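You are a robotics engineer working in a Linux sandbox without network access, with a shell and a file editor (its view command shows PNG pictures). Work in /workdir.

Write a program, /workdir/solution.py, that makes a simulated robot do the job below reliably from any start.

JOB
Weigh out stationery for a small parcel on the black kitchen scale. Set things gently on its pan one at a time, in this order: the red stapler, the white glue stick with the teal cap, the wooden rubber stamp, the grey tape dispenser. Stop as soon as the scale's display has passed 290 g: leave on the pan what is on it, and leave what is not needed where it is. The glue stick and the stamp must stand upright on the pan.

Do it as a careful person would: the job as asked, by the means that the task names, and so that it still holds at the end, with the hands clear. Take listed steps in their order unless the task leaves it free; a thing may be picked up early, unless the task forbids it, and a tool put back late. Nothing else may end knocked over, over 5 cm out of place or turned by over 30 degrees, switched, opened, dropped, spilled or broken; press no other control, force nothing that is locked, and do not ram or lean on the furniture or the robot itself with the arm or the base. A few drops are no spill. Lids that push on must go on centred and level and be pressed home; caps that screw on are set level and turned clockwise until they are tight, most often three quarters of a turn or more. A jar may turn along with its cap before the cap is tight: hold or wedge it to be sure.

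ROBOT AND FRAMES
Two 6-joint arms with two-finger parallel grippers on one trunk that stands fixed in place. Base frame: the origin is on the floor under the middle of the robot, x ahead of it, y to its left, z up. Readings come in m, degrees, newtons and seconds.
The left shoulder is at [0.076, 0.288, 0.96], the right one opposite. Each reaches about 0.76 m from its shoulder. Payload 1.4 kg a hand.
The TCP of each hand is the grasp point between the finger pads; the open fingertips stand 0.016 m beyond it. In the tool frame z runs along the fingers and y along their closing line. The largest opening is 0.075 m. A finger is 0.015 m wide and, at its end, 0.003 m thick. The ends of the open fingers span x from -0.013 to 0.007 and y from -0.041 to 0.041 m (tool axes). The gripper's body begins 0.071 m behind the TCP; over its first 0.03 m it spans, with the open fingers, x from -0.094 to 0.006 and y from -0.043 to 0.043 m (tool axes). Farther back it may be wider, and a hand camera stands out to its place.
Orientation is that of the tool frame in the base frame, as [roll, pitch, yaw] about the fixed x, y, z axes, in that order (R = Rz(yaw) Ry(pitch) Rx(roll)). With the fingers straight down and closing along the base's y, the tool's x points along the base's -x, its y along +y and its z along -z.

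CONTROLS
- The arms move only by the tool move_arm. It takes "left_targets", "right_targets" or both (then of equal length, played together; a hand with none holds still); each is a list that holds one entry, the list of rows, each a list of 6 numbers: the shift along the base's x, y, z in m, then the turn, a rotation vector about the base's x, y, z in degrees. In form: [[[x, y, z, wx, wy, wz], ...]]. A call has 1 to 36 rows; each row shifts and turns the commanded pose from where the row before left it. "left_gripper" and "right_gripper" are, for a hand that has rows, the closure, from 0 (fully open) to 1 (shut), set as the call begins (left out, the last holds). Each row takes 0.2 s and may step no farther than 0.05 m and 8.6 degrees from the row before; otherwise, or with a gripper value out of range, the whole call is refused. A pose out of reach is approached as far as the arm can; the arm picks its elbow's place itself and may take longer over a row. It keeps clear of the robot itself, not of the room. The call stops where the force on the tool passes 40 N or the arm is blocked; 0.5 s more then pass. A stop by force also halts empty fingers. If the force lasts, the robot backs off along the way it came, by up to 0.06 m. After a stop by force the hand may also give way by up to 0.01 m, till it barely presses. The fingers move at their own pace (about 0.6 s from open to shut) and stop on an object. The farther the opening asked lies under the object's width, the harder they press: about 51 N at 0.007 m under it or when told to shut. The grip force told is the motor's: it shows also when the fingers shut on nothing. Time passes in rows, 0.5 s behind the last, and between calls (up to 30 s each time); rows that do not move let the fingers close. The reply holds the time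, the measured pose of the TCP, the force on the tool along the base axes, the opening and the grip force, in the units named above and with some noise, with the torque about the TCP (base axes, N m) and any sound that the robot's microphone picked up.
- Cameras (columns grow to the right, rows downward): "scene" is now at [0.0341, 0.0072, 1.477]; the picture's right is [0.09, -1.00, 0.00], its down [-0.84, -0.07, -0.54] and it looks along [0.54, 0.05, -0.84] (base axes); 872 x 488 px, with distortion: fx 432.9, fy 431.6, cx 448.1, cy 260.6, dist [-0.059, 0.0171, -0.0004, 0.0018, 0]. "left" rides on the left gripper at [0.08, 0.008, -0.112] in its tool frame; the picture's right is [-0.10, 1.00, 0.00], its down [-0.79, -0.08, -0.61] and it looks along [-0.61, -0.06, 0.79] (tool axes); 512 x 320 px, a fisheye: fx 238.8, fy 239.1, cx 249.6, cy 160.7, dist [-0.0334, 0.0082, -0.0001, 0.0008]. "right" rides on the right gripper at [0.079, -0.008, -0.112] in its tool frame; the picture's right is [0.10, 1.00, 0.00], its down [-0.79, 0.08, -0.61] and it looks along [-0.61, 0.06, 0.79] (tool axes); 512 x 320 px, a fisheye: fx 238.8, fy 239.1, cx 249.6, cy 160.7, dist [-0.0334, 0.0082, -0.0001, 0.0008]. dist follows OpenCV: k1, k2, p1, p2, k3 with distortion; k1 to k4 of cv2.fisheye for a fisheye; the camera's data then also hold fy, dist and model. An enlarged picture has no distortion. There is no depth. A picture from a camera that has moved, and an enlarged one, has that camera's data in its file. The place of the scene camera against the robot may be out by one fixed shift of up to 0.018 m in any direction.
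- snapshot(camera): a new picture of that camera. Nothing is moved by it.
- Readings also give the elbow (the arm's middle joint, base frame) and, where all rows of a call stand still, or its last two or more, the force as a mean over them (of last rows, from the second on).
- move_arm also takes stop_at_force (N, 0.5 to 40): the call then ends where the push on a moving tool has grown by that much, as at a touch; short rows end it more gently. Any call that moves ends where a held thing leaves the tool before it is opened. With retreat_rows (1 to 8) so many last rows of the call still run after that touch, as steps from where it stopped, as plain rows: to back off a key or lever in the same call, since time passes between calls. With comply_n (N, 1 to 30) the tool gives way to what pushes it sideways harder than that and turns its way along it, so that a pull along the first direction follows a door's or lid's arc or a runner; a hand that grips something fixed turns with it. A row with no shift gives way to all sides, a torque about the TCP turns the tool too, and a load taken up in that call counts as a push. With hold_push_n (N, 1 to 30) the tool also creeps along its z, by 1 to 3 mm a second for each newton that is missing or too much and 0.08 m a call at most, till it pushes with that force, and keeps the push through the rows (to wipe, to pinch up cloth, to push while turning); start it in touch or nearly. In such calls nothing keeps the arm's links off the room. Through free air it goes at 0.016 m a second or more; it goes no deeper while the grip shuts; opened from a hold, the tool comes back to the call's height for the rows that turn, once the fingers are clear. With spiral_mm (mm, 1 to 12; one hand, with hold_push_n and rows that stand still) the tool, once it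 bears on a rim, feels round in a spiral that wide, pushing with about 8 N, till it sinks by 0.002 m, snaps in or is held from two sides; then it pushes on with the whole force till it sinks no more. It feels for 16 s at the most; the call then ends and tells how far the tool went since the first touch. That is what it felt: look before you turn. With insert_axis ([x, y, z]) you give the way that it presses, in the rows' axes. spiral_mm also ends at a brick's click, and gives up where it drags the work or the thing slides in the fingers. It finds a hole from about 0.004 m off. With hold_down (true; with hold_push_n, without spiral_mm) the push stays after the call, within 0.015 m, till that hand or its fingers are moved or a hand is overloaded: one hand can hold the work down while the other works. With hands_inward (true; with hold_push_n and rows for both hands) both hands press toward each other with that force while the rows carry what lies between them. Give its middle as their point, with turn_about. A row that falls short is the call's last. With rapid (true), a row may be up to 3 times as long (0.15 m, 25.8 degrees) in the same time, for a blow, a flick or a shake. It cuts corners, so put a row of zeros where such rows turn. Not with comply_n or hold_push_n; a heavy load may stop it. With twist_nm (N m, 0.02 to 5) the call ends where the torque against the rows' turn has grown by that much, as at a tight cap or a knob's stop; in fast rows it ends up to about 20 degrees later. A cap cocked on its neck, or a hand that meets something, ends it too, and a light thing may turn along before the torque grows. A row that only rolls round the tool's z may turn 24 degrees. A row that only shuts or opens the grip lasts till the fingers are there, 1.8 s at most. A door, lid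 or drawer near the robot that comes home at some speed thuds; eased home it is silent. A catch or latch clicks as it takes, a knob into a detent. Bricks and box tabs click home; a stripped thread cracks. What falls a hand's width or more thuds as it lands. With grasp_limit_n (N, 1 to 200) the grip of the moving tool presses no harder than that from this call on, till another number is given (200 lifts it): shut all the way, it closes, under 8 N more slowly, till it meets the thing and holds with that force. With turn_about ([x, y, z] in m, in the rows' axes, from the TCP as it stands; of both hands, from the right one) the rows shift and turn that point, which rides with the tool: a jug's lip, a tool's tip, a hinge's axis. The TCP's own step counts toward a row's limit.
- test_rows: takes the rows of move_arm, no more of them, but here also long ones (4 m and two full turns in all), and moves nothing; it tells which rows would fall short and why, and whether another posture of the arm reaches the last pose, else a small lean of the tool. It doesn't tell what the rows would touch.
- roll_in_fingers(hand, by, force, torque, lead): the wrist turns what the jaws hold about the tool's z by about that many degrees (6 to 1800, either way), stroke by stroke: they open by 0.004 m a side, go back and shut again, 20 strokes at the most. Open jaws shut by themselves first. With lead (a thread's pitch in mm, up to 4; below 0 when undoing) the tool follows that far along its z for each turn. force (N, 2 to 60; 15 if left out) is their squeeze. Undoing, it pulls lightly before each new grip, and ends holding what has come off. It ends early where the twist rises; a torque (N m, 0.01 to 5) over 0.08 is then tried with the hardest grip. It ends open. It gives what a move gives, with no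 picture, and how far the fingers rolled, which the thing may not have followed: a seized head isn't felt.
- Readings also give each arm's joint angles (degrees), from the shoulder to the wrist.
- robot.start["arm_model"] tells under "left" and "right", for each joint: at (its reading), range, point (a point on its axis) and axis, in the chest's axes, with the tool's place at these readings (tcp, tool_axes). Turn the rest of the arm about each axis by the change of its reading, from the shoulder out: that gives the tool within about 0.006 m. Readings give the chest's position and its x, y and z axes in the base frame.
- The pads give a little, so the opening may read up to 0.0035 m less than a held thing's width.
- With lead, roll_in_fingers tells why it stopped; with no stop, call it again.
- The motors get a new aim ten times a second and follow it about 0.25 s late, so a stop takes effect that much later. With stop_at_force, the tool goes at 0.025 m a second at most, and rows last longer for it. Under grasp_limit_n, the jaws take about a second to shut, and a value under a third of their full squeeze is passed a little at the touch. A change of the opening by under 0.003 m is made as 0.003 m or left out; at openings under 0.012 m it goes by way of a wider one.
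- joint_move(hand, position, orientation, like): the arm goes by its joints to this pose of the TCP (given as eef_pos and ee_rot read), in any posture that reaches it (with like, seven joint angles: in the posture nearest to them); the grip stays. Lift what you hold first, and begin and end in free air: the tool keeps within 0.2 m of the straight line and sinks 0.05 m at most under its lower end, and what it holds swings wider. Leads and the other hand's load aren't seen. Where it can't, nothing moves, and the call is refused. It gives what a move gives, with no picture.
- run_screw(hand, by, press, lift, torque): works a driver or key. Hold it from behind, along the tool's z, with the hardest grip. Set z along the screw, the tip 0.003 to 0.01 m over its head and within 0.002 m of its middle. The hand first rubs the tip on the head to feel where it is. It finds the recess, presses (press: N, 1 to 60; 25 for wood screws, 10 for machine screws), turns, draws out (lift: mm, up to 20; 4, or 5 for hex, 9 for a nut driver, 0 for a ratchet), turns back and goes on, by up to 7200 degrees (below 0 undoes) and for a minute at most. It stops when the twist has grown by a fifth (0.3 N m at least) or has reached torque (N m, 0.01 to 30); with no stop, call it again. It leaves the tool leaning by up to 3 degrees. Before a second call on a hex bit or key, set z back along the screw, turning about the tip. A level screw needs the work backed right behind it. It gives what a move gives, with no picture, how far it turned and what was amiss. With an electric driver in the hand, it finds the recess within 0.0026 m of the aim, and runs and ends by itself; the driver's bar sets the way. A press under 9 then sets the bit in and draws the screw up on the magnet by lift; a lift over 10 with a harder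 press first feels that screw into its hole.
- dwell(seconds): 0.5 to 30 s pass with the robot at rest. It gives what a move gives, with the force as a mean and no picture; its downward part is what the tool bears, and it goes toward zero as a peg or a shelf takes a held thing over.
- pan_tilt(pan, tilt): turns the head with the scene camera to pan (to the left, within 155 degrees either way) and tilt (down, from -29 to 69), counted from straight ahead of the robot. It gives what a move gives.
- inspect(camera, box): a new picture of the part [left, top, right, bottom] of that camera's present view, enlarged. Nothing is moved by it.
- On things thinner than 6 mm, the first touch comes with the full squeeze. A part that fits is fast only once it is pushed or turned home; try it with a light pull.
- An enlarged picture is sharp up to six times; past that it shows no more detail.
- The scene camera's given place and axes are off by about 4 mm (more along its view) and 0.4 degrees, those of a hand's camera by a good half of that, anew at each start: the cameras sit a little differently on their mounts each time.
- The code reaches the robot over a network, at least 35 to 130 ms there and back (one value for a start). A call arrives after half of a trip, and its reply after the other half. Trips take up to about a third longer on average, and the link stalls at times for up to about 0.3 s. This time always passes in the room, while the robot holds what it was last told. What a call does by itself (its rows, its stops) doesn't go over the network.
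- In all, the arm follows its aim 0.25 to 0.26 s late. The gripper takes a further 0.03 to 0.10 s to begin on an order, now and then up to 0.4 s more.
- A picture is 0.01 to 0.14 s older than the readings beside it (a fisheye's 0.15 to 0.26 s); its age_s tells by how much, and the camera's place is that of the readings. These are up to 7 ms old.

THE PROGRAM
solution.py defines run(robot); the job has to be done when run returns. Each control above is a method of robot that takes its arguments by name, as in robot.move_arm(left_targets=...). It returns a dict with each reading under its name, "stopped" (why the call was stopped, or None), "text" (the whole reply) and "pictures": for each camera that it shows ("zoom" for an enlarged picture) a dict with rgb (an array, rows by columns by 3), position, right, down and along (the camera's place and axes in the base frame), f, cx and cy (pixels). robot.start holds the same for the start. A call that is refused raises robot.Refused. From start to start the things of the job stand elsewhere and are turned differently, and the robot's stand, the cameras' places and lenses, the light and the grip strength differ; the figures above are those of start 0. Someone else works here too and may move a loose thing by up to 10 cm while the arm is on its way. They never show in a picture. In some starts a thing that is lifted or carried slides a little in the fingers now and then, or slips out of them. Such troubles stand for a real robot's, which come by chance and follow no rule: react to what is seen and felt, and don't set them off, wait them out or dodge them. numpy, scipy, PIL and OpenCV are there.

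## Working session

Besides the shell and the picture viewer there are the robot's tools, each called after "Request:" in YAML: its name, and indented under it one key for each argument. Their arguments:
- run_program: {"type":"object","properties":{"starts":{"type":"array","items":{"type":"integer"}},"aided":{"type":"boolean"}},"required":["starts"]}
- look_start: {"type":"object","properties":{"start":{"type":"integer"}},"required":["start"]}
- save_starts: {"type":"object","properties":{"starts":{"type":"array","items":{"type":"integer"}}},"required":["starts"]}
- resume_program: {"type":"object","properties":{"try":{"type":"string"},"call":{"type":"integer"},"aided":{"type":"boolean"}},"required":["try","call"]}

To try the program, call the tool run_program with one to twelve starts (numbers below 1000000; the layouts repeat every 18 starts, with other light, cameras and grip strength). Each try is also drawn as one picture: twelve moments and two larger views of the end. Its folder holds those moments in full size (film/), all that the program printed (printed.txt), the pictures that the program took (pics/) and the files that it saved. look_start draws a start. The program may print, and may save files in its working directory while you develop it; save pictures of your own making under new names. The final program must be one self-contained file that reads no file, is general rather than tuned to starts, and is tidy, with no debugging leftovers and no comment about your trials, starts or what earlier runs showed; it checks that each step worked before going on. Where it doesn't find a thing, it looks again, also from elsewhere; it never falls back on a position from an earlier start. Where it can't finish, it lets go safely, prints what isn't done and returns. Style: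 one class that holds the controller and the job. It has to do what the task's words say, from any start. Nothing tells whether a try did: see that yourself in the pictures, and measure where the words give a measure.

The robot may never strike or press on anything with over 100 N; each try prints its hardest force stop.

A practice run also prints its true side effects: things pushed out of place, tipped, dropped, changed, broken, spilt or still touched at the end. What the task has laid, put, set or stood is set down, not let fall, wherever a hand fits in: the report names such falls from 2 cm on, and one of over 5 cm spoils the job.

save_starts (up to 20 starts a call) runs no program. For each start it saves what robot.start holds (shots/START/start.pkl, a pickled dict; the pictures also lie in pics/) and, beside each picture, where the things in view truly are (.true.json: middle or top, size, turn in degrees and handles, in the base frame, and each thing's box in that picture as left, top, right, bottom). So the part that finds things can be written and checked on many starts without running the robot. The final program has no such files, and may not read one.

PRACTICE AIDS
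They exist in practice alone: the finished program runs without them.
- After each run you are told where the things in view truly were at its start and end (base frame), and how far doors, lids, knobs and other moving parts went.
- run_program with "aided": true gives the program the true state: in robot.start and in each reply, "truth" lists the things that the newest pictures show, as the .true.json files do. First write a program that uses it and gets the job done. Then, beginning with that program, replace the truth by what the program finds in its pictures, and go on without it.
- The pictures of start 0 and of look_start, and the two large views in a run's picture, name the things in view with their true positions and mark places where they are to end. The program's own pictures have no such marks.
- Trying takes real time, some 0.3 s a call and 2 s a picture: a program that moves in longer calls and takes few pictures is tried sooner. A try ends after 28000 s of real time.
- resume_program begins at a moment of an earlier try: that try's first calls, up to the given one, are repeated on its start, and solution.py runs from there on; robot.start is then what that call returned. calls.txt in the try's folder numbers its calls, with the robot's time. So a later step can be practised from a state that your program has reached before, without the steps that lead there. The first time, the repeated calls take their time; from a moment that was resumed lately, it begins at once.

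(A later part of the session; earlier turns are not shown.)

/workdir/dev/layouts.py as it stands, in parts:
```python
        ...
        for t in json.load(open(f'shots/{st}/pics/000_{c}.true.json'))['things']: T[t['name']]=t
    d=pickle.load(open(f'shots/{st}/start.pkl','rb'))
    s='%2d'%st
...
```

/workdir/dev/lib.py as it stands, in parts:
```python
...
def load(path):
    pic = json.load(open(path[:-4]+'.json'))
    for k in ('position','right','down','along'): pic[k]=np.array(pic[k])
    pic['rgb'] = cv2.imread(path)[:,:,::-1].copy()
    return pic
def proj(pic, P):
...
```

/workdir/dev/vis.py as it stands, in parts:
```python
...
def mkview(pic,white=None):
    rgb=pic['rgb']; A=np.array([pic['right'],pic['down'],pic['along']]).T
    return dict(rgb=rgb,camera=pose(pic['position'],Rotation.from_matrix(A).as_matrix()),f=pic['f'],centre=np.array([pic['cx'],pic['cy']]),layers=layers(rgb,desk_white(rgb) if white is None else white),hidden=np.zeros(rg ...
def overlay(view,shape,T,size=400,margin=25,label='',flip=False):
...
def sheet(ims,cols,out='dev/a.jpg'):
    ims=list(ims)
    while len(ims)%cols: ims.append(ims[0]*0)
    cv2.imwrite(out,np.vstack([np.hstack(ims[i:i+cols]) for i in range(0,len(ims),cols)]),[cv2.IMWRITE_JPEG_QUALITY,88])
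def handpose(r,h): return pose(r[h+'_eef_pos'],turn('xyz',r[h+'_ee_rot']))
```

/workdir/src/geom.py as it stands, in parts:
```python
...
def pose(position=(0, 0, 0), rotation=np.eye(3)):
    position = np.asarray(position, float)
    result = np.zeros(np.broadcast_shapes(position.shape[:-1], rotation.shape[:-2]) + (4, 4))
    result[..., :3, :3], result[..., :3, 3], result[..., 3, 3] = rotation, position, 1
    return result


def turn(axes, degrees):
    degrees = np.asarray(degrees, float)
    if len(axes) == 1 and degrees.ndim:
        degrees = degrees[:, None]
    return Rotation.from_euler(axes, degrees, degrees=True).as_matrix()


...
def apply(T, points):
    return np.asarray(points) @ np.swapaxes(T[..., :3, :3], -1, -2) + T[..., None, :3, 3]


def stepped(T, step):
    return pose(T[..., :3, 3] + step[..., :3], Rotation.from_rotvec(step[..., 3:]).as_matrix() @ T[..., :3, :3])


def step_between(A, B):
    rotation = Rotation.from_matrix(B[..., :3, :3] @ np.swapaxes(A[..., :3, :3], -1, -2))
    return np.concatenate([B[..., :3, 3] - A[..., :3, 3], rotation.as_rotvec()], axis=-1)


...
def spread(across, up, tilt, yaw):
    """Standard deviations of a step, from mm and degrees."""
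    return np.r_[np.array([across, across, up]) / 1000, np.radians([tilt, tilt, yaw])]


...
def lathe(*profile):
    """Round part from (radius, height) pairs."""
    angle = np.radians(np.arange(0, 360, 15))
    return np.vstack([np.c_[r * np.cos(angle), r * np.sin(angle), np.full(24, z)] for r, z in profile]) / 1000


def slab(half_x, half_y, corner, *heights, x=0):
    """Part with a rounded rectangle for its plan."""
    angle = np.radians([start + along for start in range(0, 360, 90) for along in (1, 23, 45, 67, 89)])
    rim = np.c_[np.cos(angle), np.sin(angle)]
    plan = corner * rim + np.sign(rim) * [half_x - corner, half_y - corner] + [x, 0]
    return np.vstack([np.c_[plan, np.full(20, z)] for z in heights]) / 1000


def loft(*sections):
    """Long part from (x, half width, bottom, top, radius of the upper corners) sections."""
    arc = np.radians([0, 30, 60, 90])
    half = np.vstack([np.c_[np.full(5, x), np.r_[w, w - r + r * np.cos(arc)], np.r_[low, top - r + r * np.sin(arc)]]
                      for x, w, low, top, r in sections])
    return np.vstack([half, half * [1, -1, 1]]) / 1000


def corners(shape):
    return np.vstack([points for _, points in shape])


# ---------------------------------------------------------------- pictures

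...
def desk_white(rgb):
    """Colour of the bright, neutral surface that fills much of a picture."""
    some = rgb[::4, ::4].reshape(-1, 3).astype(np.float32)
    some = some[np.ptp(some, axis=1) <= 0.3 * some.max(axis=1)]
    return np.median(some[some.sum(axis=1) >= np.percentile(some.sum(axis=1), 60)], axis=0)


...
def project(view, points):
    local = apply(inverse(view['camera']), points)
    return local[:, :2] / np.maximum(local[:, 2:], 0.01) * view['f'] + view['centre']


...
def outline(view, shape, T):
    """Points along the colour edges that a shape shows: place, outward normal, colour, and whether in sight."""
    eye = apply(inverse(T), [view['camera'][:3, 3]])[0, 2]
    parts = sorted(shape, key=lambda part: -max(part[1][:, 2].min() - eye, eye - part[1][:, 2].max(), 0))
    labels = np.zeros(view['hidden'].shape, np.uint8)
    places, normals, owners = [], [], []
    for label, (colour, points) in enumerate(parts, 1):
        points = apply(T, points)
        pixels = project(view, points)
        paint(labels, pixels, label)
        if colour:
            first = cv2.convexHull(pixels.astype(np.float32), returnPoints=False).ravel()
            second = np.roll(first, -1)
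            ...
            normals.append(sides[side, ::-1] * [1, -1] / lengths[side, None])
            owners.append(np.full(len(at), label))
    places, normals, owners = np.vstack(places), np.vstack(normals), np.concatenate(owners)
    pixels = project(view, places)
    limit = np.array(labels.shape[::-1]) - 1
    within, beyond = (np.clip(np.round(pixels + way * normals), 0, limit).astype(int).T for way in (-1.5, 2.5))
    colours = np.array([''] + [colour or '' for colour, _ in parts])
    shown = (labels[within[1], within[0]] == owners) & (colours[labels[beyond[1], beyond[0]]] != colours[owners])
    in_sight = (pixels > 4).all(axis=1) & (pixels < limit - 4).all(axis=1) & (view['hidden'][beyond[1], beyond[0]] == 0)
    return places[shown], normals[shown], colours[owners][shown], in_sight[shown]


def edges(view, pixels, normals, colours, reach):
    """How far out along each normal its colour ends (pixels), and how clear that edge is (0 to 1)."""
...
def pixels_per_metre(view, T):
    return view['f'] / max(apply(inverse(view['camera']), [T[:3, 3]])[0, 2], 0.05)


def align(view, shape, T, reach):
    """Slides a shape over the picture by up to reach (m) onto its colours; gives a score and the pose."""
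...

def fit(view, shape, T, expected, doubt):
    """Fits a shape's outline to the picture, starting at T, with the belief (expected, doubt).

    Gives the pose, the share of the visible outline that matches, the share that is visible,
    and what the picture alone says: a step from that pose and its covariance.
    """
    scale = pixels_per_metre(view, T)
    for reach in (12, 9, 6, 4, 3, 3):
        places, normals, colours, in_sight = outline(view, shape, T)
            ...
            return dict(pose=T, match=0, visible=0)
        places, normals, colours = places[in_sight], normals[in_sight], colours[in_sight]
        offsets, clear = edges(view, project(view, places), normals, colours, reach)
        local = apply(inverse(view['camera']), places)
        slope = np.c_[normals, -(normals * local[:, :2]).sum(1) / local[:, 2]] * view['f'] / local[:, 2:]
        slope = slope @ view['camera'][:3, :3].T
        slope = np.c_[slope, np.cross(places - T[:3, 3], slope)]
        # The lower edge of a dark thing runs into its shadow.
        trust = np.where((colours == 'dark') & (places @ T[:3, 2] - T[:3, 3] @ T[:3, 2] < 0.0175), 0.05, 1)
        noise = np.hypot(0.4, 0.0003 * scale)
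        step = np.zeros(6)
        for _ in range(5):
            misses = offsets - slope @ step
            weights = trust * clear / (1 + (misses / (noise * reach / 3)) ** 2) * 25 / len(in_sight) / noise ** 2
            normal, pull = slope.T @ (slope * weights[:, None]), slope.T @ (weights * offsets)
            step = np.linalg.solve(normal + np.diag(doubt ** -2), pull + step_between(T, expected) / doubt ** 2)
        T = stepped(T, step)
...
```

View /workdir/dev/a.jpg

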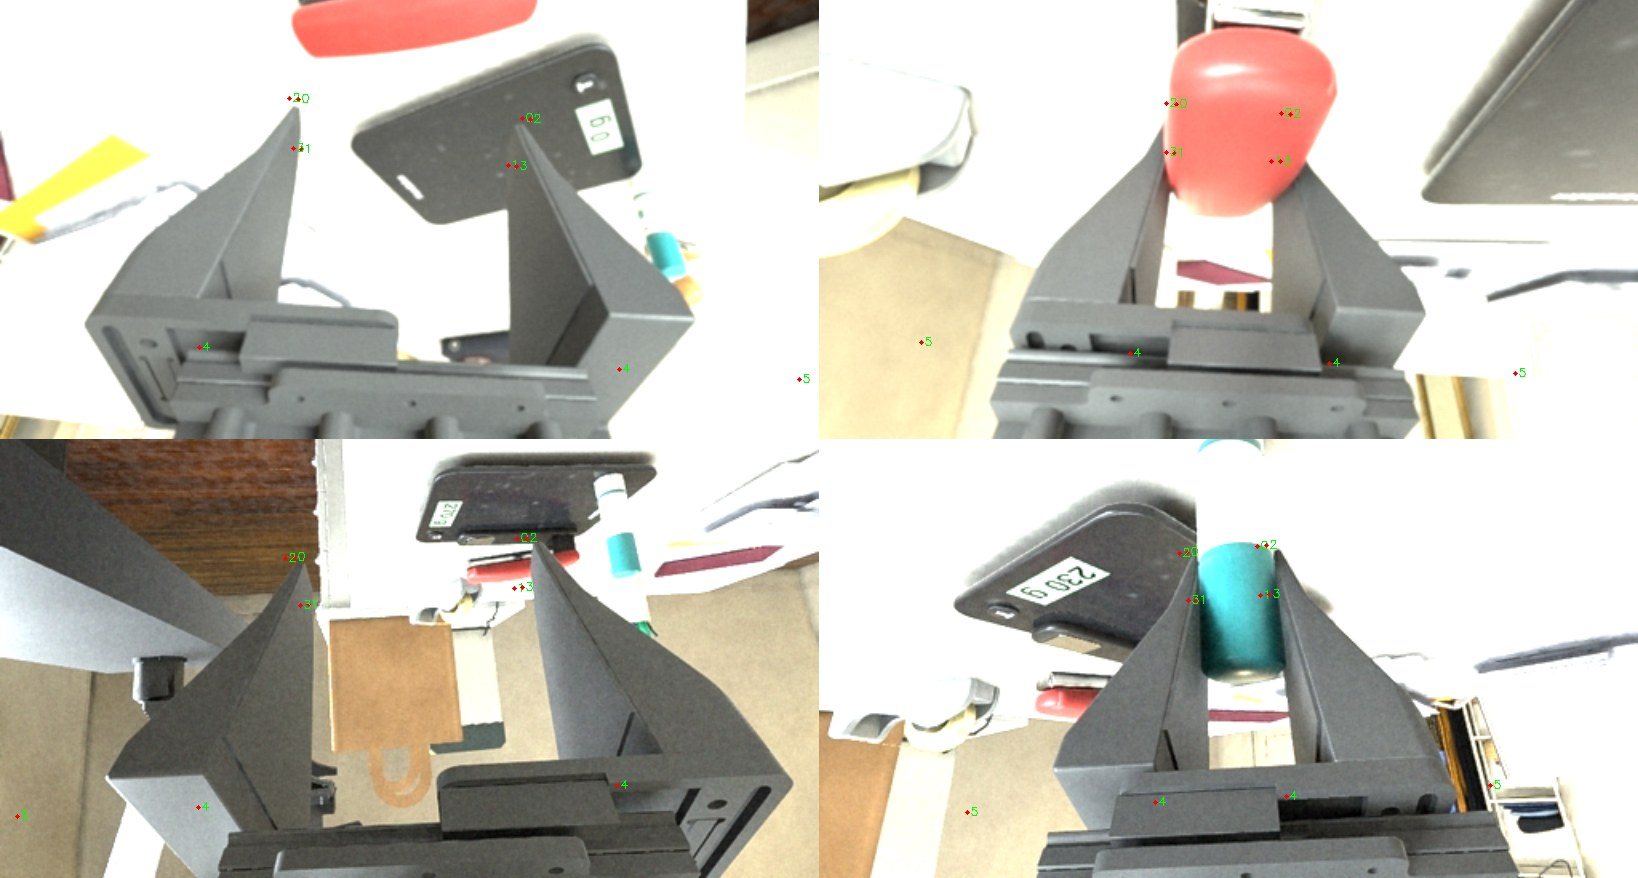

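```bash
cd /workdir && cat > dev/fing2.py <<'E'
from vis import *
import lib
Y,Z=np.meshgrid(np.arange(-.085,.085,.0002),np.arange(.03,-.075,-.0002)); G=np.c_[np.full(Y.size,0.004),Y.ravel(),Z.ravel()]
rows=[]
for h in ('left','right'):
    ims=[]
    for st in range(18):
        d=pickle.load(open(f'shots/{st}/start.pkl','rb')); p=d['pictures'][h]
        uv=lib.proj(p,apply(handpose(d,h),G)).reshape(*Y.shape,2).astype('f')
        g=p['rgb'].astype('f').mean(2); g/=np.percentile(g,80); ims.append(np.clip(cv2.remap(g,uv,None,cv2.INTER_CUBIC),0,0.8))
    ref=ims[0]
    for it in range(3):
        Ms=[]; al=[]
        for im in ims:
            best=None; r=cv2.matchTemplate(cv2.Laplacian(cv2.GaussianBlur(im,(0,0),4),-1),cv2.Laplacian(cv2.GaussianBlur(ref,(0,0),4),-1)[50:-50,50:-50],cv2.TM_CCORR); y,x=np.unravel_index(r.argmax(),r.shape); Ms.append((x-50,y-50))
        Ms=np.array(Ms,float); Ms-=Ms.mean(0)
        ref=np.percentile([cv2.warpAffine(im,np.array([[1,0,-m[0]],[0,1,-m[1]]]),im.shape[::-1],borderMode=cv2.BORDER_REPLICATE) for im,m in zip(ims,Ms)],60,axis=0).astype('f')
    print(h,(Ms*0.2).round(1).tolist(),Ms.std(0)*.2)
    im=cv2.cvtColor((ref/0.8*255).astype('u1'),cv2.COLOR_GRAY2BGR)
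    for y in range(-80,81,10): k=int((y+85)*5); im[::5,k]=(0,0,255); cv2.putText(im,str(y),(k+2,12),0,.35,(255,0,0))
    for z in range(20,-71,-10): k=int((30-z)*5); im[k,::5]=(0,0,255); cv2.putText(im,str(z),(2,k-2),0,.35,(255,0,0))
    rows.append(cv2.resize(im,None,fx=1.6,fy=1.6))
sheet(rows,1)
E
python3 dev/fing2.py
```

```text
left [[-1.8, 0.9], [2.0, -1.3], [1.2, -1.7], [-1.6, 0.9], [-1.8, 2.3], [2.0, -6.7], [-2.0, 5.1], [-1.4, -0.7], [0.2, -7.5], [2.6, -1.3], [1.4, 0.1], [-2.0, 3.7], [-0.2, 5.1], [3.0, 6.7], [0.2, -0.1], [-0.2, -3.7], [0.6, -3.5], [-2.8, 1.5]] [1.74005108 3.75364843]
right [[0.8, -2.3], [0.4, 2.5], [0.6, 1.5], [0.8, 6.1], [-0.8, 2.5], [-3.6, 1.9], [0.6, -3.3], [-3.2, 0.5], [0.6, -1.7], [1.6, 3.7], [-1.2, -2.1], [4.8, -8.1], [-1.4, 1.7], [-0.0, -1.9], [-0.2, -0.5], [-3.8, 2.3], [3.6, -5.1], [1.0, 1.5]] [2.15741615 3.3238569 ]
```

View /workdir/dev/a.jpg

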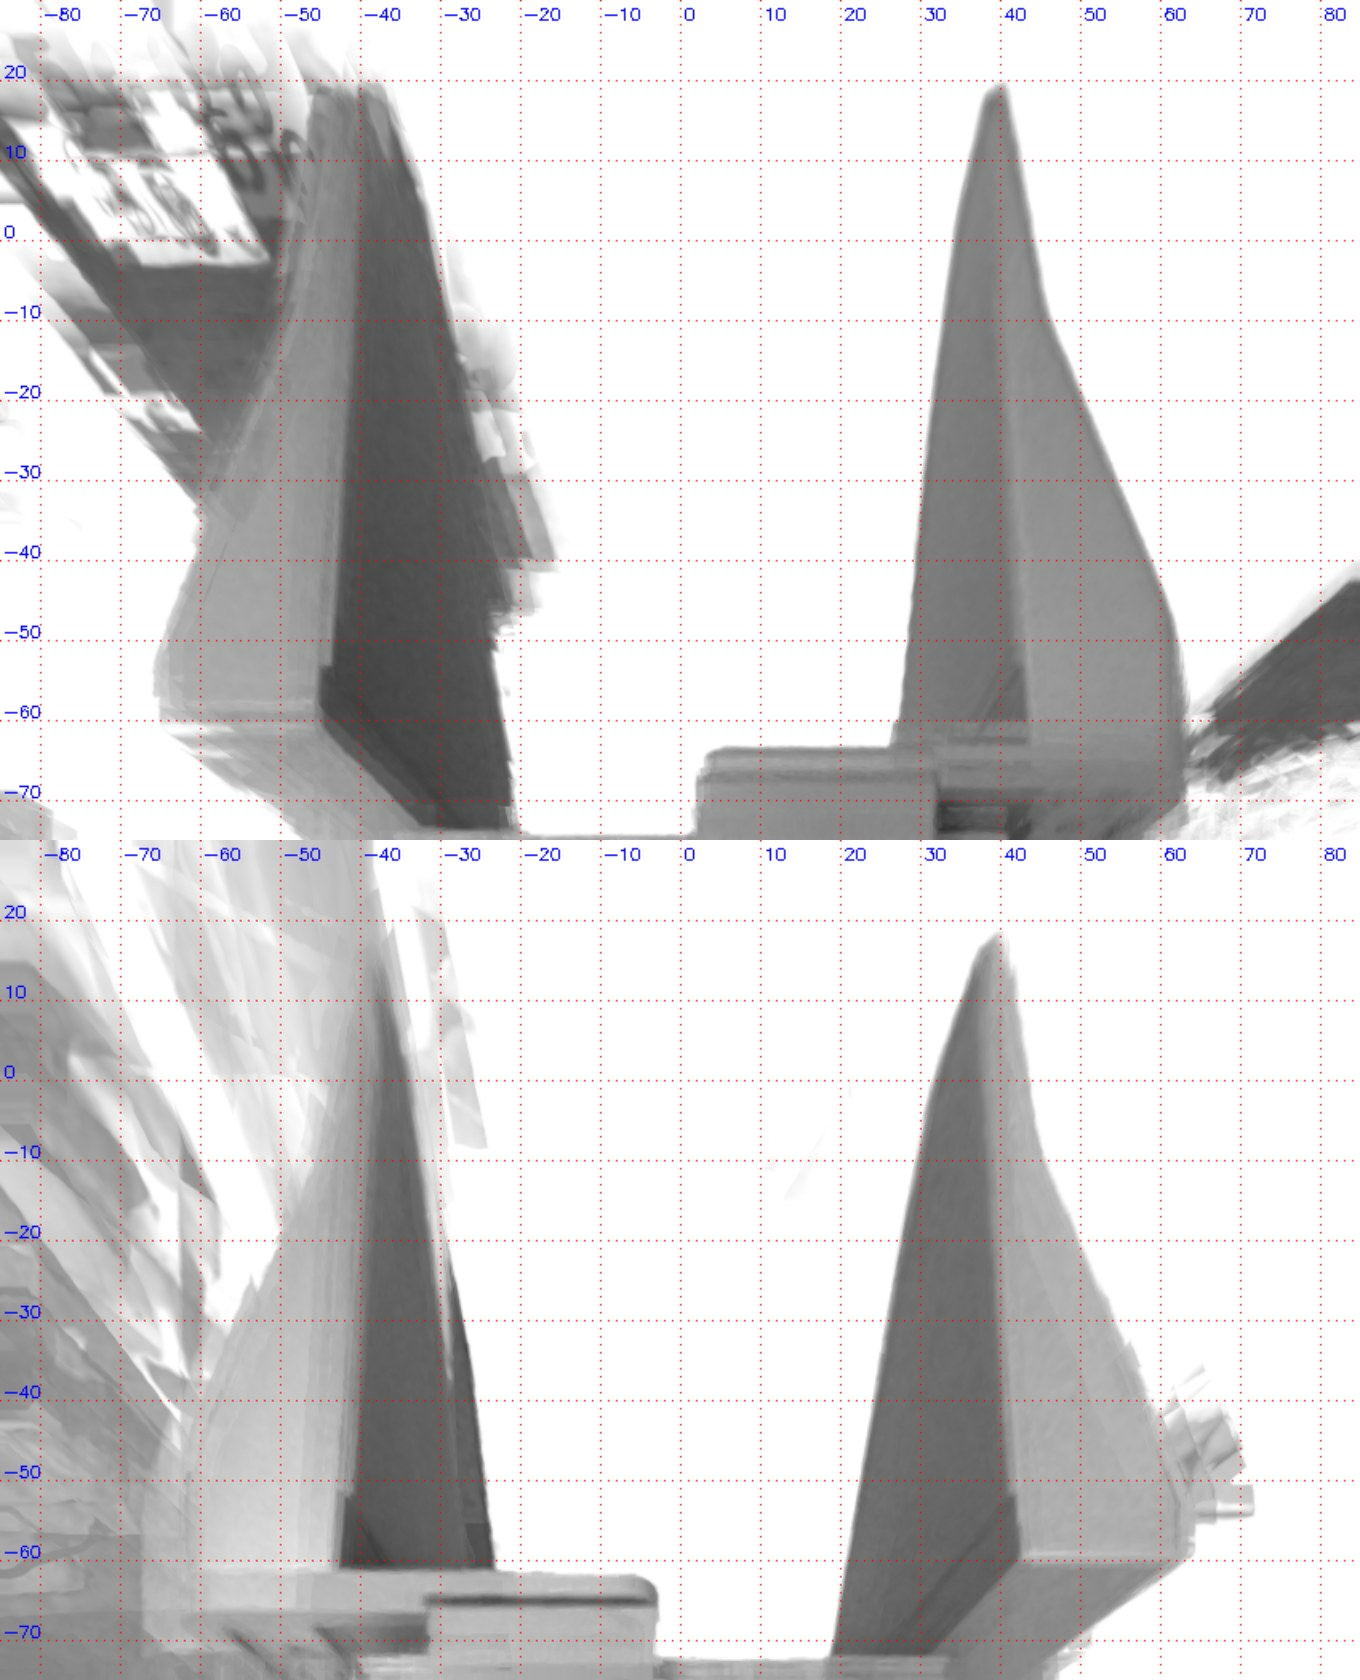

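```bash
cd /workdir && python3 - <<'E'
import re
s=open('src/geom.py').read()
s=s.replace("""    return np.median(some[some.sum(axis=1) >= np.percentile(some.sum(axis=1), 60)], axis=0)""","""    return np.median(some[some.sum(axis=1) >= np.percentile(some.sum(axis=1), 70)], axis=0)""")
s=s.replace("""    in_sight = (pixels > 4).all(axis=1) & (pixels < limit - 4).all(axis=1) & (view['hidden'][beyond[1], beyond[0]] == 0)
""","""    in_sight = (pixels > 4).all(axis=1) & (pixels < limit - 4).all(axis=1)
    in_sight &= np.linalg.norm(places - view['camera'][:3, 3], axis=1) < view['free'][beyond[1], beyond[0]]
""").replace("view['hidden'].shape","view['free'].shape")
s=s.replace("""        trust = np.where((colours == 'dark') & (places @ T[:3, 2] - T[:3, 3] @ T[:3, 2] < 0.0175), 0.05, 1)""","""        trust = np.where((colours == 'dark') & (abs((places - T[:3, 3]) @ T[:3, 2] - 0.015) < 0.0005), 0.05, 1)""")
open('src/geom.py','w').write(s)
s=open('dev/vis.py').read()
s=s.replace("hidden=np.zeros(rgb.shape[:2],'u1')","free=np.full(rgb.shape[:2],9,'f')")
open('dev/vis.py','w').write(s)
E
cat > dev/shapeopt.py <<'E'
from vis import *
def signed(view,shape,T,pix,colours):
    out=np.full(len(pix),1e9)
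    for c,P in shape:
        if not c: continue
        uv=project(view,apply(T,P)); h=uv[cv2.convexHull(uv.astype('f'),returnPoints=False).ravel()]
        e=np.roll(h,-1,0)-h; n=e[:,::-1]*[1,-1]/(np.linalg.norm(e,axis=1)[:,None]+1e-9)
        d=((pix[:,None]-h[None])*n[None]).sum(2).max(1); d=np.where(colours==c,d,1e9); out=np.where(abs(d)<abs(out),d,out)
    return out
def optimise(make,theta,sig,data,iters=8):
    """data: dicts view,T,expected,doubt[,arg]"""
    theta=np.array(theta,float); t0=theta.copy(); sig=np.array(sig,float); K=len(theta)
    for it in range(iters):
        reach=[8,6,5,4,3,3,3,3,3,3,3,3][it]; H=np.diag(sig**-2); g=(t0-theta)/sig**2; back=[]; tot=[]
        for D in data:
            mk=lambda th: make(th,*D.get('arg',()))
            v,T,sh=D['view'],D['T'],mk(theta); P,n,c,ok=outline(v,sh,T); N=len(ok); P,n,c=P[ok],n[ok],c[ok]
            if len(P)<20: continue
            uv=project(v,P); d,cl=edges(v,uv,n,c,reach); s0=signed(v,sh,T,uv,c)
            A=np.array([-(signed(v,mk(theta+0.1*np.eye(K)[k]),T,uv,c)-s0)/0.1 for k in range(K)]).T
            B=np.array([-(signed(v,sh,stepped(T,1e-4*np.eye(6)[k]),uv,c)-s0)/1e-4 for k in range(6)]).T
            sc=pixels_per_metre(v,T); noise=np.hypot(.4,.0002*sc); w=cl/(1+(d/(noise*reach/2.5))**2)*60/N/noise**2*(abs(A).max(1)<3*sc/1000)
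            Hb=B.T@(B*w[:,None])+np.diag(D['doubt']**-2); gb=B.T@(w*d)+step_between(T,D['expected'])/D['doubt']**2; X=A.T@(B*w[:,None])
            H=H+A.T@(A*w[:,None])-X@np.linalg.solve(Hb,X.T); g=g+A.T@(w*d)-X@np.linalg.solve(Hb,gb); back.append((D,Hb,gb,X)); tot.append(np.sqrt((w*d*d).sum()/w.sum())/sc*1000)
        x=np.linalg.solve(H,g); theta+=x
        for D,Hb,gb,X in back: D['T']=stepped(D['T'],np.linalg.solve(Hb,gb-X.T@x))
    print('rms mm %.2f'%np.mean(tot),'n',len(back)); print(theta.round(1).tolist()); print(np.sqrt(np.diag(np.linalg.inv(H))).round(1).tolist())
    E=np.array([step_between(D['expected'],D['T']) for D in data])*([1e3]*3+[57.3]*3); print('mean',E.mean(0).round(1),'sd',E.std(0).round(1))
    return theta
E
cat > dev/opt_things.py <<'E'
from shapeopt import *
V=pickle.load(open('dev/views.pkl','rb'))
def glue(t): return [(None,lathe((11.8,0),(11.8,t[0]))),('teal',lathe((t[2],t[0]),(t[2],t[1]))),(None,lathe((11.8,t[1]),(11.8,t[3]))),('teal',lathe((t[4],t[3]),(t[5],t[6]),(t[7],97)))]
def stamp(t):
    a=np.radians([-25,-12,0,12,25,40,55,70,85])
    return [('wood',np.vstack([slab(t[0],t[1],t[2],t[3],t[4]),slab(t[0]-t[11],t[1]-t[11],2,t[4]+t[11])])),('wood',lathe((t[5],t[4]+t[11]),(t[6],t[7]))),('wood',lathe((t[6],t[7]),*zip(t[8]*np.cos(a),t[9]+t[10]*np.sin(a))))]
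def stapler(t):
    t=np.reshape(t,(-1,5)); return [('red',loft(*t))]
def disp(t):
    a=np.radians(np.arange(0,181,15)); roll=np.vstack([np.c_[t[0]+t[2]*np.cos(a),np.full(13,y),t[1]+t[2]*np.sin(a)] for y in(-t[3],t[3])])/1000
    return [('tape',roll)]
M={'glue stick':(glue,[14.5,17.5,12,57,12.3,12.3,94,10.5],[3,3,.5,3,1,1,2,2]),
'rubber stamp':(stamp,[31,16,3,5,21,8,7.5,40,15,62,16,2],[1,1,2,3,3,1,1,3,1,3,2,1.5]),
'stapler':(stapler,[-75,10,44,52,4, -68,16,42,56,7, -40,19,41,57,8, 10,19,37,54,8, 55,18,34,48,7, 68,15,34,44,5],[4,3,5,5,2, 1,3,5,4,2, .1,2,5,3,2, .1,2,5,3,2, 1,2,5,4,2, 4,3,5,5,2])}
n=sys.argv[1]; make,th,sg=M[n]; data=[]
for v in V:
    if not(v['tag'].startswith(n) or (v['tag']=='scale')): continue
    if n=='rubber stamp' and v['run'].endswith('007_start8') and v['tag']!='scale' and 'far' not in v['tag']: continue
    t=v['T'][n]; T=pose([*t['centre'][:2],.74],turn('z',t['yaw'])); view=mkview(v['pic'])
    uv=project(view,apply(T,corners(make(np.array(th,float)))))
    if (uv<5).any() or (uv>np.array(view['free'].shape[::-1])-5).any() or pixels_per_metre(view,T)<750: continue
    doubt=spread(3,1.5,.4,.7) if v['cam']=='scene' else spread(2,1.5,.4,.7) if v['tag']=='scale' else spread(6,4,1,1.5)
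    sc,T1=align(view,make(np.array(th,float)),T,0.02)
    f=fit(view,make(np.array(th,float)),T1,T,doubt)
    if f['match']<0.3: print('skip',v['run'],v['tag'],round(f['match'],2)); continue
    data.append(dict(view=view,T=f['pose'],expected=T,doubt=doubt,tag=v['run'][-4:]+' '+v['cam'][0]+' '+v['tag'].split()[-1]))
th=optimise(make,th,sg,data,10)
ims=[]
for D in data:
    f=fit(D['view'],make(th),D['T'],D['expected'],D['doubt'])
    ims.append(overlay(D['view'],make(th),f['pose'],270,12,D['tag']+' %.2f '%f['match']+str((step_between(D['expected'],f['pose'])[:3]*1000).round().astype(int)),flip=' s ' not in D['tag']))
sheet(ims[-30:] if len(ims)<=30 else ims[:4]+ims[-26:],6,'dev/'+n[0]+'.jpg')
E
for n in "glue stick" "rubber stamp" stapler; do python3 dev/opt_things.py "$n"; done
```

```text
rms mm 0.23 n 62
[16.5, 17.5, 12.2, 59.8, 12.5, 12.7, 95.4, 12.1]
[0.5, 3.0, 0.3, 0.1, 0.0, 0.0, 0.1, 0.0]
mean [-0.6 -1.3  0.7 -0.1  0.1  0. ] sd [1.7 2.5 3.5 0.3 0.3 0.3]
rms mm 0.21 n 16
[30.8, 14.9, 2.6, 8.2, 17.8, 8.4, 7.6, 38.4, 16.1, 63.6, 16.1, 1.7]
[0.1, 0.0, 0.1, 0.9, 0.9, 0.5, 0.2, 1.1, 0.0, 0.9, 0.1, 0.8]
mean [-5.6  3.8  1.  -0.   0.1  0.3] sd [5.2 6.2 6.9 0.5 0.4 1.3]
rms mm 0.25 n 34
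[-71.6, 6.9, 48.2, 56.9, 1.6, -64.9, 15.5, 48.4, 57.6, 2.4, -39.9, 17.7, 49.1, 60.9, 6.7, 10.0, 17.8, 43.5, 55.6, 5.5, 60.8, 16.9, 34.3, 44.5, 5.8, 67.2, 14.8, 31.7, 42.9, 7.7]
[0.3, 0.1, 0.5, 0.6, 0.7, 0.3, 0.0, 0.5, 0.6, 0.6, 0.1, 0.1, 0.6, 0.7, 0.8, 0.1, 0.1, 1.2, 0.7, 0.8, 0.4, 0.1, 0.5, 0.6, 0.6, 0.4, 0.2, 0.7, 0.5, 0.4]
mean [ 2.  -0.5 -0.2 -0.1 -0.  -0.1] sd [2.4 1.6 1.5 0.2 0.3 0.4]
```

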